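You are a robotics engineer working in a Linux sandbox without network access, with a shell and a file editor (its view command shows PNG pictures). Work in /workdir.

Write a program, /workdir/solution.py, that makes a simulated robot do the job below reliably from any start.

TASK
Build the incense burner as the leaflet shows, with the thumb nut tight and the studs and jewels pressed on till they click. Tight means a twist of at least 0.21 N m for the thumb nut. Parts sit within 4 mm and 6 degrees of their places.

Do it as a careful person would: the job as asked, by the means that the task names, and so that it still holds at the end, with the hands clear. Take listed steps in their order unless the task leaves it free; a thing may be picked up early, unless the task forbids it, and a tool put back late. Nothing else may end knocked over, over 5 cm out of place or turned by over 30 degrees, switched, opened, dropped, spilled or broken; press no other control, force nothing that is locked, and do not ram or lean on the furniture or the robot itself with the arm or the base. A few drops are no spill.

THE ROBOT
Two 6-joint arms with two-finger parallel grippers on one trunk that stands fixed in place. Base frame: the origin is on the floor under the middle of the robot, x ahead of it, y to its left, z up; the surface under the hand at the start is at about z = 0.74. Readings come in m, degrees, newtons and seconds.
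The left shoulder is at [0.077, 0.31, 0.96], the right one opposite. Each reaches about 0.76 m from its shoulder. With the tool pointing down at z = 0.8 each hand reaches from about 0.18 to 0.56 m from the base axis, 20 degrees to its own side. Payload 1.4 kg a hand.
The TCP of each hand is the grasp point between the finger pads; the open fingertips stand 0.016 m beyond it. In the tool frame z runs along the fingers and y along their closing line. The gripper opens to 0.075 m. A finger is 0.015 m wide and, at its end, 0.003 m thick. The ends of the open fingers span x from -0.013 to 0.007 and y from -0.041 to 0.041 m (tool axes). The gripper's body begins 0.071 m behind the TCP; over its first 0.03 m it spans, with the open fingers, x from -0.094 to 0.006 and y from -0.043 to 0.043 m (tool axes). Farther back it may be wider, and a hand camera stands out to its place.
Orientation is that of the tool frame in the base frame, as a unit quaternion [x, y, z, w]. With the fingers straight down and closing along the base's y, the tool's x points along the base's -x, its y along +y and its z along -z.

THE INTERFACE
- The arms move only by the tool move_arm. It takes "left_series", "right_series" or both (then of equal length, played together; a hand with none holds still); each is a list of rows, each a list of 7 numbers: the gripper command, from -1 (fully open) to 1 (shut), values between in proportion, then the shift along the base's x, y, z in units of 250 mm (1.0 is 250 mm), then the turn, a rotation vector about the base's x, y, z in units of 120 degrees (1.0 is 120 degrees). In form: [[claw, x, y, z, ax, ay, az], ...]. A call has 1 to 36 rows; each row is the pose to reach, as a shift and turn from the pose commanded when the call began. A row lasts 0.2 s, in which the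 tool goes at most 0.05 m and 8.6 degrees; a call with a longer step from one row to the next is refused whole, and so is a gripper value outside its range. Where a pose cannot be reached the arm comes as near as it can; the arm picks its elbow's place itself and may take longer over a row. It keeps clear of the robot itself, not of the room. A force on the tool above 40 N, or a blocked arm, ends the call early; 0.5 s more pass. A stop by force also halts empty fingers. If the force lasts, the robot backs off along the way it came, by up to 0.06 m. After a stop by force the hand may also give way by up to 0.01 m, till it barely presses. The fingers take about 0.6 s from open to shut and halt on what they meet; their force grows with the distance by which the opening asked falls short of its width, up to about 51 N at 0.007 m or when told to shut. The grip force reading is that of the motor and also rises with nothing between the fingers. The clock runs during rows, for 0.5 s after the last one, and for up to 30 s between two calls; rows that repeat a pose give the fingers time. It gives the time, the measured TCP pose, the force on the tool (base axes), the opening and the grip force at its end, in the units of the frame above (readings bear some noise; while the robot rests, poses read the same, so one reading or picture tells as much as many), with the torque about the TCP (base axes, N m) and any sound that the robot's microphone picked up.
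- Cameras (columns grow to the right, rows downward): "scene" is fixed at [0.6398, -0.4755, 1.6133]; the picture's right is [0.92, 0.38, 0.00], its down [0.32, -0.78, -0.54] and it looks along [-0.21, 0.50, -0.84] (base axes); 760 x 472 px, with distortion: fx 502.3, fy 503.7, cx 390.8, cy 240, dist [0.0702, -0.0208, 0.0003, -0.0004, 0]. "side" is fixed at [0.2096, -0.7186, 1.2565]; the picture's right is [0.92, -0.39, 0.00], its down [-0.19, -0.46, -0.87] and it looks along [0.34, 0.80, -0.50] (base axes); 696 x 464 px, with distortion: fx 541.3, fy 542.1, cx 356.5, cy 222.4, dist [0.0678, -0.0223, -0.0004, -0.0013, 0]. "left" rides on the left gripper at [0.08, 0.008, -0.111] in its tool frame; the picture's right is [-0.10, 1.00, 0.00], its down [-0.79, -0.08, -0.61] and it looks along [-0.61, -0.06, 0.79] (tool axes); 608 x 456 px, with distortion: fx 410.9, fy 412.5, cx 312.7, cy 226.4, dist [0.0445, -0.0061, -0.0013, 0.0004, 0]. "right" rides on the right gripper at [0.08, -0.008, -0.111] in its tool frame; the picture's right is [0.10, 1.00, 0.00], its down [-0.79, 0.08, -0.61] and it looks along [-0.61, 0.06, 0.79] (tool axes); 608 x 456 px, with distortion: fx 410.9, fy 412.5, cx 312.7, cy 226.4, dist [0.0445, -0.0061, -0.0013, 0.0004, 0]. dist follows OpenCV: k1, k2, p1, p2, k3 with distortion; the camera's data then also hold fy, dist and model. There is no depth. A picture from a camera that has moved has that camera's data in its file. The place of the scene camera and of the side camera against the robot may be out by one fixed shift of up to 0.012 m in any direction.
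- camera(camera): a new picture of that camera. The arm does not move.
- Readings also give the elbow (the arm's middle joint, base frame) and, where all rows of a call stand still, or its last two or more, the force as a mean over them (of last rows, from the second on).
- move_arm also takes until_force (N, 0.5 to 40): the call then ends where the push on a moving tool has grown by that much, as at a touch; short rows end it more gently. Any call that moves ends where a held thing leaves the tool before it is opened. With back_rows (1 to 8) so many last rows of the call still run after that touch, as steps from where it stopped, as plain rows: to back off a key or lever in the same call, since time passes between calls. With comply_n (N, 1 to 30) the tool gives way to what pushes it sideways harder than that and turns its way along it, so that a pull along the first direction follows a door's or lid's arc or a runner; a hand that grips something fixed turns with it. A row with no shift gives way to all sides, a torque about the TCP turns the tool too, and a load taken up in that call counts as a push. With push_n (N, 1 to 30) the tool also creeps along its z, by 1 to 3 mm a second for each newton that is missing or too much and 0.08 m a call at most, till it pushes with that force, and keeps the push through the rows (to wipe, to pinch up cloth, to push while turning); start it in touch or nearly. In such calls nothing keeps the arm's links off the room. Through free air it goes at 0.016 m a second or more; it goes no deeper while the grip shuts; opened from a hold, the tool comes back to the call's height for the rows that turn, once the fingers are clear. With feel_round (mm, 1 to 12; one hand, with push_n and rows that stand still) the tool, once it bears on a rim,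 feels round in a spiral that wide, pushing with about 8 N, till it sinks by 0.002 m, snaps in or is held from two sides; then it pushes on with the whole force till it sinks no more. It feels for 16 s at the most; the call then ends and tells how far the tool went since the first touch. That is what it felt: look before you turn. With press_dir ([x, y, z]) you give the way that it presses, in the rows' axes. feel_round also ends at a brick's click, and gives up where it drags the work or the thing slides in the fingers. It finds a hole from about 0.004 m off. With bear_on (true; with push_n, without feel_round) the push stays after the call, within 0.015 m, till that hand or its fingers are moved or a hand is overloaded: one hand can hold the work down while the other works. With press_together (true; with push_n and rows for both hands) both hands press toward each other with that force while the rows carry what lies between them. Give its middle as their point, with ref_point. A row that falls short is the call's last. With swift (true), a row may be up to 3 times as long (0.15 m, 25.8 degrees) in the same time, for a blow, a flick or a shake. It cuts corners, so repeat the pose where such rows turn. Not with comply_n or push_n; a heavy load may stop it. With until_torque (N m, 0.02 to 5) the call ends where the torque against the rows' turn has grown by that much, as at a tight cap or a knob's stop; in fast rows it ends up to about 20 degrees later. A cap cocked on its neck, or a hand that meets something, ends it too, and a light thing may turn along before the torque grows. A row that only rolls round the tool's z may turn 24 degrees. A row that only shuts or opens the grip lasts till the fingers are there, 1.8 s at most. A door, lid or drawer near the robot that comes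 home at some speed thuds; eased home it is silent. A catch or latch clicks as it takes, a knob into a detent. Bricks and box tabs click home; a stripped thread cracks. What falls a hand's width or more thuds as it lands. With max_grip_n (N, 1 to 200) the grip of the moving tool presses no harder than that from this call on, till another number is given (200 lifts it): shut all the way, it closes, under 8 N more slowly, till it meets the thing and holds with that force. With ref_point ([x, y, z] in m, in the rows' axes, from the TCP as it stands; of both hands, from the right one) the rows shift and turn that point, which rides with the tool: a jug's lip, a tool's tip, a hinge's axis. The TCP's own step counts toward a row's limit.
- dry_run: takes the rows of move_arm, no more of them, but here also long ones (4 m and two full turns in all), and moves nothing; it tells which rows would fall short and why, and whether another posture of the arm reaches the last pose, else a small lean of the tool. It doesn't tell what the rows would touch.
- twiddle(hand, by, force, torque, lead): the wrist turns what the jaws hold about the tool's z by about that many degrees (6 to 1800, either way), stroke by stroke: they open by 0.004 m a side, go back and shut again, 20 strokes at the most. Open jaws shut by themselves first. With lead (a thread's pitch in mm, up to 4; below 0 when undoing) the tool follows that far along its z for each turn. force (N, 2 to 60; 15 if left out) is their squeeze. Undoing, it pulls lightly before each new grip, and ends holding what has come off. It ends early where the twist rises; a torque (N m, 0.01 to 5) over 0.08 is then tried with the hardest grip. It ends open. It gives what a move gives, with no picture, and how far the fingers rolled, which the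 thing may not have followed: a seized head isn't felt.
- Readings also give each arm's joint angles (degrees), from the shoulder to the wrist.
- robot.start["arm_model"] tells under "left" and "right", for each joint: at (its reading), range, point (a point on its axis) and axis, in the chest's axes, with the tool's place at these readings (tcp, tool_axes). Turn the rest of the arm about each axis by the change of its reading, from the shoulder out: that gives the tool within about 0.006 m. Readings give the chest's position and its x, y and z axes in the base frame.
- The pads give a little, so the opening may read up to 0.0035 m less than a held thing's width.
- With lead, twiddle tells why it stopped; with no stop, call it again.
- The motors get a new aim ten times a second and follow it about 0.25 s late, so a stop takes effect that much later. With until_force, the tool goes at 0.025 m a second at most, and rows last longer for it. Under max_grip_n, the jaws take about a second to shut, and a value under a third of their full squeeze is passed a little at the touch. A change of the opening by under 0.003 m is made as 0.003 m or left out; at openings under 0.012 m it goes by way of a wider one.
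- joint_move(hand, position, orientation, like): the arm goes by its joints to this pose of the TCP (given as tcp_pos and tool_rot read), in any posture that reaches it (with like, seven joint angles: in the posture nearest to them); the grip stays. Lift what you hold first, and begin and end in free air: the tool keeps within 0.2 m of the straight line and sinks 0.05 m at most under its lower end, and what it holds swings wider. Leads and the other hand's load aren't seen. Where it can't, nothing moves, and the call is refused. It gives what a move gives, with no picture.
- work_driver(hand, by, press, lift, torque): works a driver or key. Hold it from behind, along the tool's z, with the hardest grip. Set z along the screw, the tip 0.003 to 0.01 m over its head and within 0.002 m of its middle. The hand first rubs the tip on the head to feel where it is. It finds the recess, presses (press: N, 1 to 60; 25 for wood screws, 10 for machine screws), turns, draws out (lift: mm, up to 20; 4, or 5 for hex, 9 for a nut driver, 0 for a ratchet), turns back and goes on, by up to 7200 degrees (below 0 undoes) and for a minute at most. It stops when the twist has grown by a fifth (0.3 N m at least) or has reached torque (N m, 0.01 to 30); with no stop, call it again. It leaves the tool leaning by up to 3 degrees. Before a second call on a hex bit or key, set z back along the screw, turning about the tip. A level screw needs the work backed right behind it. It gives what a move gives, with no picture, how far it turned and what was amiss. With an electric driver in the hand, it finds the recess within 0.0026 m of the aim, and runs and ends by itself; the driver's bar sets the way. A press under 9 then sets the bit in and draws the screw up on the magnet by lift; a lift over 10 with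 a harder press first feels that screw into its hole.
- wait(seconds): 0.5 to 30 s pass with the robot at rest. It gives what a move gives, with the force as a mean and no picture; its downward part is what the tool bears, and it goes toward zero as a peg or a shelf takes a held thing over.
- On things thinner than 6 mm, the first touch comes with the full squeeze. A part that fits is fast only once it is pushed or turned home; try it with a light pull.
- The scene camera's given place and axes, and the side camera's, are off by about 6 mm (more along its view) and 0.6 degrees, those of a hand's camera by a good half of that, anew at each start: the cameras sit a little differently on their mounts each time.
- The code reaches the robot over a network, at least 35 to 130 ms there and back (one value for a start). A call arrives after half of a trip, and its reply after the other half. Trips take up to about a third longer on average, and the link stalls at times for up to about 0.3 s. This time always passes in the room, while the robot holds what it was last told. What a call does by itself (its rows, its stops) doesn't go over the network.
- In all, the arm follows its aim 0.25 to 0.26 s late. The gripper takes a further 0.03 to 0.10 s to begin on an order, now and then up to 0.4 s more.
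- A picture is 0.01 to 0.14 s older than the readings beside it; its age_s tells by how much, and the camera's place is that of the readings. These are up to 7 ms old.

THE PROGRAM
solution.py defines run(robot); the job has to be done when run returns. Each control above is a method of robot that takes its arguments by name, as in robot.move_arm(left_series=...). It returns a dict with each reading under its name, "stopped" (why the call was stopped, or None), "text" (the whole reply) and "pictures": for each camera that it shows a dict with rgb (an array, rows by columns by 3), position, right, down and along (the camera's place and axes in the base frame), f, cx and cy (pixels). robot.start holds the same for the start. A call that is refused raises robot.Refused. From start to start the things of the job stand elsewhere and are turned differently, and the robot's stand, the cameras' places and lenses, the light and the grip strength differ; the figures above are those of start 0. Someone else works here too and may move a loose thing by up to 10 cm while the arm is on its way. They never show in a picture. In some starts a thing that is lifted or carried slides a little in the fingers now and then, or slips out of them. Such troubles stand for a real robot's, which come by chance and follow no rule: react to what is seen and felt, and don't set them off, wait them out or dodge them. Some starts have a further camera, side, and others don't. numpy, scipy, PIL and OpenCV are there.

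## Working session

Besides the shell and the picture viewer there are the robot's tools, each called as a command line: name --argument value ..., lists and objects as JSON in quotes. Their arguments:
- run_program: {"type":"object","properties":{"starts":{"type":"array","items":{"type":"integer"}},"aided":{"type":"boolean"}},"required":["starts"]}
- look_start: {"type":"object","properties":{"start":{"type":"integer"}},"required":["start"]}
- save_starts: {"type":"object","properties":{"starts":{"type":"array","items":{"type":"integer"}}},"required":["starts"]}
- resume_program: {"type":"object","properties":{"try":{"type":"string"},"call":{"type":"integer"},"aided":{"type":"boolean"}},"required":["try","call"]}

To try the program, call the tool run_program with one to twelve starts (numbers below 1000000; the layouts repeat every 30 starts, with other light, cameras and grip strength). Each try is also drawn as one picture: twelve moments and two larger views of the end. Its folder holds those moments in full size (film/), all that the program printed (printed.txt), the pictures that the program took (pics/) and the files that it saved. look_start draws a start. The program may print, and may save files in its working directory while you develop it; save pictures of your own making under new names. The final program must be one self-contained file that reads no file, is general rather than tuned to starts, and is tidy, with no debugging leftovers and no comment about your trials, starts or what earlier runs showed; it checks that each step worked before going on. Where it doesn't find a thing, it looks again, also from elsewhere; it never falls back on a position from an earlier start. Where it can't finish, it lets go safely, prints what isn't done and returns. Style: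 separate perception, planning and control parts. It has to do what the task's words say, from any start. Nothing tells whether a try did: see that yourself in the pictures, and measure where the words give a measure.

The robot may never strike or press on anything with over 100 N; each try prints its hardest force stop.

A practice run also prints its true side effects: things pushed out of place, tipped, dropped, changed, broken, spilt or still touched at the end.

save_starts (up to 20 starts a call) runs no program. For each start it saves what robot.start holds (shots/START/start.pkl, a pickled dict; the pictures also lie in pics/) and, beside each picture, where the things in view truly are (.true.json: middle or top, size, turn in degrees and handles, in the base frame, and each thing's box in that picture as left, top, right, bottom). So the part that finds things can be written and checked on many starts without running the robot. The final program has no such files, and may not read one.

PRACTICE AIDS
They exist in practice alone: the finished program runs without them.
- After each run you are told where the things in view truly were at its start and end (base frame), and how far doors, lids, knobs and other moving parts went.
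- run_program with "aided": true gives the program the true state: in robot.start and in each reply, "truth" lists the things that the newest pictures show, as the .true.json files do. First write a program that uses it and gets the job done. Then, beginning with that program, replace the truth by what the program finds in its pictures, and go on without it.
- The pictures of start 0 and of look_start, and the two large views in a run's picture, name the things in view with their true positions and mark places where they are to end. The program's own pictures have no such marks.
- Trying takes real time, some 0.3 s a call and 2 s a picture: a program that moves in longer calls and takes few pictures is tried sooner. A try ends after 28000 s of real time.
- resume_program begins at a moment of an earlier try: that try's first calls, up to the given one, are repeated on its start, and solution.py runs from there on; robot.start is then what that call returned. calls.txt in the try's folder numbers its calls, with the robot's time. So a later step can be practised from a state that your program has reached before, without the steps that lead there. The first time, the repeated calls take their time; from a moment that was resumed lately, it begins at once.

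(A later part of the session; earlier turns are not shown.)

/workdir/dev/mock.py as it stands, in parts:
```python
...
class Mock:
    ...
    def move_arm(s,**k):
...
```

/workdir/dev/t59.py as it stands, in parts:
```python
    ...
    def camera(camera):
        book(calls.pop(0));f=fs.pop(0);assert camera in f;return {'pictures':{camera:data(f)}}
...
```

View /workdir/dev/ends068.png

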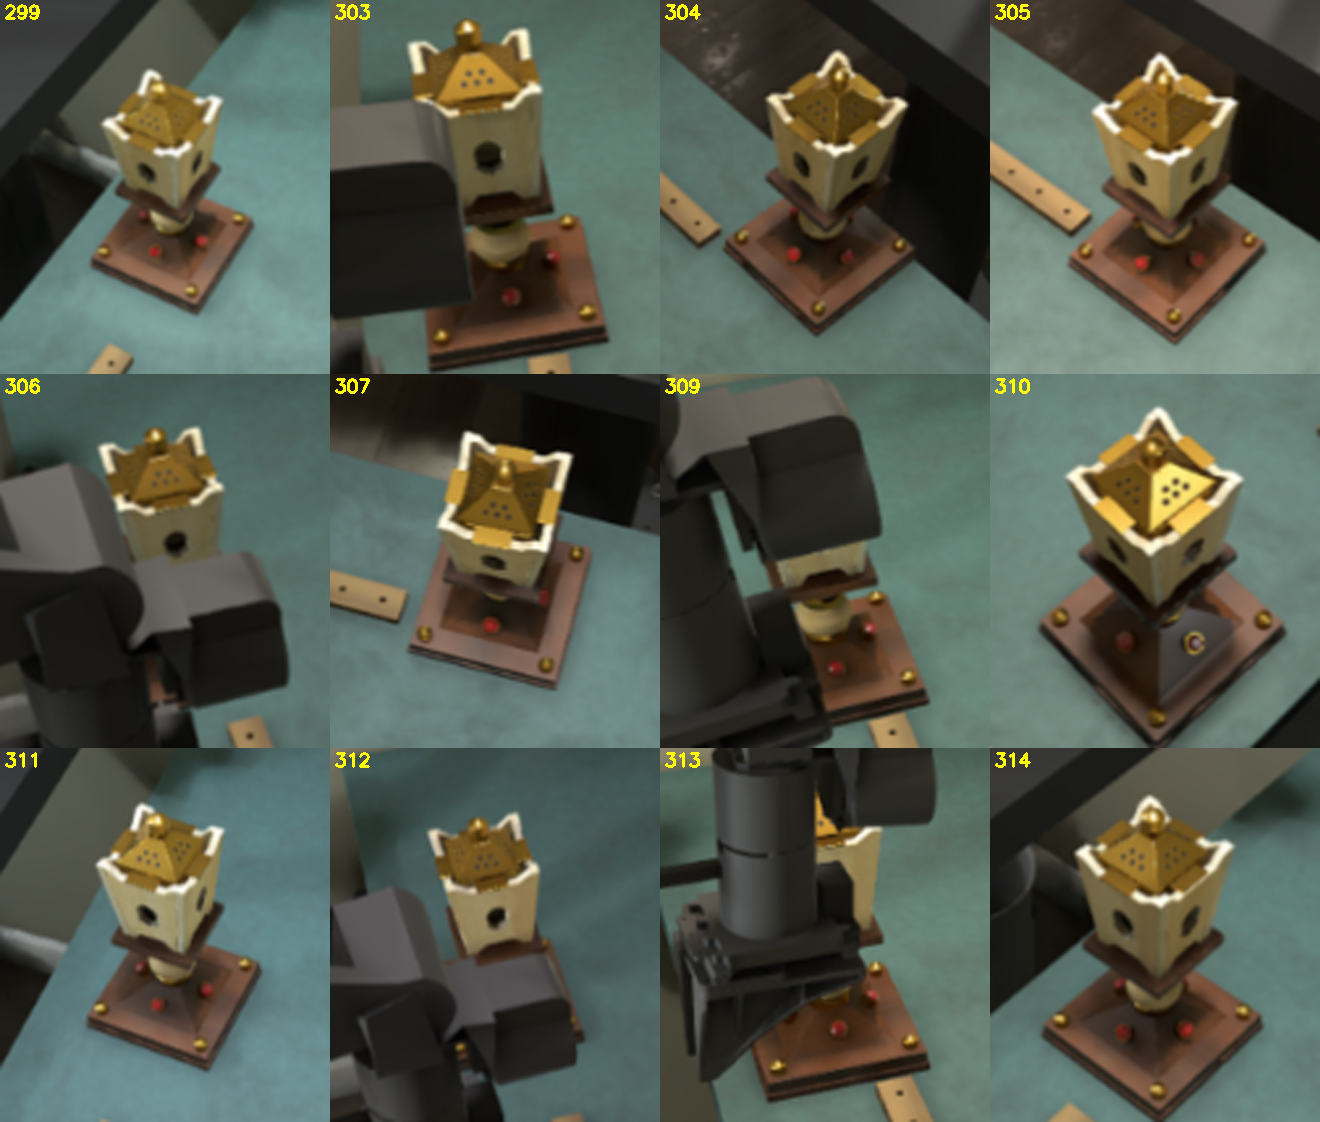

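```bash
cd /workdir && python - <<'EOF'
L=[l.split() for l in open('runs/068_start313/calls.txt')]
t=[float(l[1]) for l in L];s=''
for i in range(700,900):
    s+=(f'\n{L[i][0]}:' if i%25==0 else '')+(' C' if 'camera' in L[i][3] else f' {t[i]-t[i-1]:.1f}')
print(s)
EOF
grep -h -i "twist\|torque" runs/054_start272/printed.txt | tail -3 | cut -c1-200
```

```text
701: 1.8 C 2.0 3.4 C 1.6 C 1.2 1.2 C 1.7 C 2.9 C 1.3 1.0 C 1.2 1.6 1.7 C 1.5 C 1.7 1.2
726: 1.6 C 1.5 4.2 C 1.5 C 1.3 1.0 1.0 1.0 1.1 1.0 1.3 C 1.7 C 4.3 C 1.7 C 1.3 1.0 1.7 2.1
751: C 2.4 1.7 1.1 C 1.6 1.0 1.1 1.0 1.0 1.7 2.0 2.0 C 3.4 2.1 1.2 1.2 3.1 C 3.5 4.3 0.8 2.1 C
776: 1.6 1.2 2.1 5.1 2.4 2.0 1.2 4.3 2.2 C 1.5 1.2 2.1 5.0 2.5 2.0 1.2 4.2 2.4 C 1.6 1.3 2.0 5.0 2.5
801: 2.0 1.2 4.4 2.5 C 1.4 1.0 1.3 2.0 6.2 2.5 2.1 1.3 4.3 2.4 C 1.3 1.2 2.1 5.4 2.5 2.0 1.3 4.3 2.4
826: C 1.5 1.2 2.1 5.4 2.4 2.1 1.2 4.2 2.5 C 1.5 1.2 2.1 5.4 2.5 2.0 1.2 4.3 2.4 C 1.5 1.7 2.0 6.3
851: 3.2 2.0 1.3 4.2 2.4 C 1.5 1.1 1.4 2.1 5.4 2.5 2.0 1.2 4.3 2.5 C 1.5 1.3 2.0 5.8 2.4 2.1 1.2 4.3
876: 2.4 C 1.6 1.2 2.0 4.3 2.4 2.1 1.2 4.5 2.4 C 1.5 1.3 2.0 6.5 1.2 3.7 C 1.4 1.2 2.1 1.0 1.0 1.1
```

```bash
cd /workdir && sed -n 893,925p runs/068_start313/calls.txt | awk '{printf "%s:%s%s ",$1,$2,($4=="camera"?"C":"")}'; echo
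```

```text
893:1401.2 894:1401.3C 895:1402.7 896:1403.9 897:1406.0 898:1407.0 899:1408.0 900:1409.1 901:1410.1 902:1411.3 903:1412.3 904:1413.4 905:1414.4 906:1415.4 907:1416.5 908:1417.5 909:1418.5 910:1419.5 911:1420.6 912:1421.6 913:1422.7 914:1423.7 915:1424.7 916:1425.8 917:1426.8 918:1428.0 919:1429.0 920:1430.0 921:1431.1 922:1432.1 923:1433.1 924:1434.2 925:1435.2 
```

```bash
cd /workdir && sed -n 925,975p runs/068_start313/calls.txt | awk '{printf "%s:%.1f%s ",$1,$2-p,($4=="camera"?"C":"");p=$2}'; echo; grep -n -i "tighten" runs/054_start272/printed.txt | head -3 | cut -c1-200
```

```text
925:1435.2 926:1.0 927:1.1 928:1.0 929:1.1 930:1.0 931:1.0 932:1.0 933:1.1 934:1.2 935:1.0 936:2.1 937:1.2 938:0.1C 939:1.7 940:0.2C 941:0.5C 942:1.5 943:4.3 944:1.0 945:0.2C 946:1.7 947:0.1C 948:1.3 949:1.3 950:2.0 951:0.1C 952:1.4 953:0.1C 954:1.5 955:0.1C 956:1.3 957:0.1C 958:1.3 959:2.1 960:1.2 961:1.2 962:1.9 963:0.1C 964:1.8 965:4.3 966:1.9 967:0.1C 968:1.3 969:1.4 970:0.2C 971:1.2 972:1.0 973:1.0 974:1.3 975:0.1C 
```

```bash
cd /workdir && cat > solution.py <<'EOF'
def run(robot):
    r = robot.start
    side = min(('left', 'right'), key=lambda s: abs(r[s + '_finger_gap'] - 0.027) - r[s + '_grasp_force'] * 1e-3)
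    def show(tag, r):
        t = robot.camera(camera=side).get('truth', [])
        s = [(e['name'][:10], e['centre'][2], e['yaw']) for e in t if e['name'] in ('thumb nut', 'burner foot', 'square capital')]
        print(tag, 'T', r[side + '_wrist_torque'], 'F', r[side + '_force'], 'j6', r[side + '_joint angles'][5], s, [l for l in r['text'].splitlines() if 'heard' in l], r.get('stopped'))
    show(side, r)
    for k in range(9):
        r = robot.move_arm(**{side + '_series': [[1, 0, 0, 0, 0, 0, -3.5 / 120]] * 2})
        show(k, r)
EOF
```

```text
(no output)
```

resume_program --try "068_start313" --call 930 --aided true

```text
start 313: the program ran to its end; ended at 1451 s after 19 calls; force stops 0; side effects: bu nut is still touched; picture: runs/069_start313/film.png
truly, at the start (base frame, m): burner foot middle [0.5, 0.018, 0.822], turned -90.0 degrees; brass band middle [0.56, 0.15, 0.745], turned -133.0 degrees; turned bead middle [0.381, 0.25, 0.756], turned 134.0 degrees; brass band middle [0.608, 0.387, 0.745], turned -63.0 degrees; flared neck middle [0.596, 0.27, 0.752], turned -157.0 degrees; square capital middle [0.451, 0.432, 0.753], turned 85.0 degrees; thick washer middle [0.353, 0.145, 0.743], turned -39.0 degrees; burner body middle [0.623, -0.167, 0.79], turned -83.0 degrees; brass liner middle [0.588, -0.313, 0.758], turned 100.0 degrees; iron grate middle [0.319, -0.226, 0.75], turned 117.0 degrees; pierced lid middle [0.438, -0.362, 0.766], turned -85.0 degrees; thumb nut middle [0.375, 0.328, 0.747], turned 5.0 degrees; brass corner stud middle [0.614, 0.084, 0.749], turned 110.0 degrees; red jewel middle [0.605, 0.013, 0.746], turned 29.0 degrees; brass corner stud middle [0.499, -0.27, 0.749], turned -25.0 degrees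; red jewel middle [0.658, -0.059, 0.746], turned -76.0 degrees
truly, at the end (base frame, m): burner foot middle [0.363, -0.014, 0.822], turned 0.0 degrees; brass band middle [0.362, -0.015, 0.789], turned 61.0 degrees; turned bead middle [0.362, -0.015, 0.81], turned -155.0 degrees; brass band middle [0.363, -0.014, 0.831], turned -143.0 degrees; flared neck middle [0.363, -0.014, 0.847], turned 152.0 degrees; square capital middle [0.363, -0.014, 0.872], turned 84.0 degrees; thick washer middle [0.363, -0.013, 0.888], turned -74.0 degrees; burner body middle [0.623, -0.167, 0.79], turned -83.0 degrees; brass liner middle [0.588, -0.313, 0.758], turned 100.0 degrees; iron grate middle [0.319, -0.226, 0.75], turned 117.0 degrees; pierced lid middle [0.438, -0.362, 0.766], turned -85.0 degrees; thumb nut middle [0.363, -0.014, 0.899], turned -49.0 degrees; brass corner stud middle [0.305, -0.072, 0.762], turned -132.0 degrees; red jewel middle [0.363, 0.023, 0.776], turned 138.0 degrees; brass corner stud middle [0.305, 0.044, 0.762], turned -54.0 degrees; red jewel middle [0.363, -0.052, 0.776], turned -41.0 degrees
right T [-0.02, 0.1, 0.32] F [2.0, 0.5, 20.4] j6 90.4 [('burner foo', 0.822, 0.0), ('square cap', 0.872, 84.0), ('thumb nut', 0.899, -38.0)] [] None
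0 T [-0.03, 0.01, 0.33] F [0.7, 1.1, 19.8] j6 90.0 [('burner foo', 0.822, 0.0), ('square cap', 0.872, 83.0), ('thumb nut', 0.899, -41.0)] [] None
1 T [0.11, -0.17, 0.28] F [0.7, 0.9, 21.1] j6 89.9 [('burner foo', 0.822, 0.0), ('square cap', 0.872, 83.0), ('thumb nut', 0.899, -45.0)] [] None
2 T [0.07, -0.08, 0.3] F [0.8, 0.7, 20.9] j6 89.4 [('burner foo', 0.822, 0.0), ('square cap', 0.872, 83.0), ('thumb nut', 0.899, -48.0)] [] None
3 T [-0.06, 0.07, 0.66] F [2.1, 0.4, 19.7] j6 88.8 [('burner foo', 0.822, 0.0), ('square cap', 0.872, 84.0), ('thumb nut', 0.899, -48.0)] [] None
4 T [-0.08, 0.01, 0.8] F [1.5, -0.2, 19.9] j6 88.1 [('burner foo', 0.822, 0.0), ('square cap', 0.872, 84.0), ('thumb nut', 0.899, -49.0)] [] None
5 T [0.06, 0.02, 0.73] F [1.4, -0.4, 19.2] j6 87.5 [('burner foo', 0.822, 0.0), ('square cap', 0.872, 84.0), ('thumb nut', 0.899, -49.0)] [] None
6 T [0.08, 0.0, 0.62] F [0.6, -0.7, 18.5] j6 87.3 [('burner foo', 0.822, 0.0), ('square cap', 0.872, 84.0), ('thumb nut', 0.899, -49.0)] [] None
7 T [0.07, -0.13, 0.54] F [0.4, -0.6, 18.7] j6 86.8 [('burner foo', 0.822, 0.0), ('square cap', 0.872, 84.0), ('thumb nut', 0.899, -49.0)] [] None
8 T [0.12, -0.16, 0.54] F [-0.5, -0.8, 18.8] j6 86.2 [('burner foo', 0.822, 0.0), ('square cap', 0.872, 84.0), ('thumb nut', 0.899, -49.0)] [] None
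```

```bash
cd /workdir && cp dev/solution_068.py solution.py
```

```text
(no output)
```

```bash
cd /workdir && cmp solution.py runs/068_start314/solution.py && echo same-as-tested && python -m py_compile solution.py && wc -l solution.py && grep -nE "\bopen\(|np\.load|pickle|imread|imwrite|truth|TODO|debug|start [0-9]" solution.py; grep -n "print(" solution.py; grep -nE "^(import|from) " solution.py; sed -n 1,16p solution.py
```

```text
same-as-tested
3230 solution.py
3225:        print(f'The incense burner is built: {len(job.world.clicked)} studs and jewels have clicked, '
3229:        print(f'The incense burner is not finished from this step of the leaflet on: {setback}.')
7:import collections
8:import contextlib
9:import functools
10:import itertools
11:import math
12:import os
13:import re
17:import cv2
18:import numpy as np
"""Builds the incense burner of the leaflet with two arms.

Sections: geometry, the kit's shapes, the robot's model, perception, planning,
control, and the steps of the job. Lengths are metres and angles degrees,
except in the shape tables (millimetres) and in twists (radians).
"""
import collections
import contextlib
import functools
import itertools
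import math
import os
import re

os.environ.setdefault('OPENBLAS_NUM_THREADS', '1')
```

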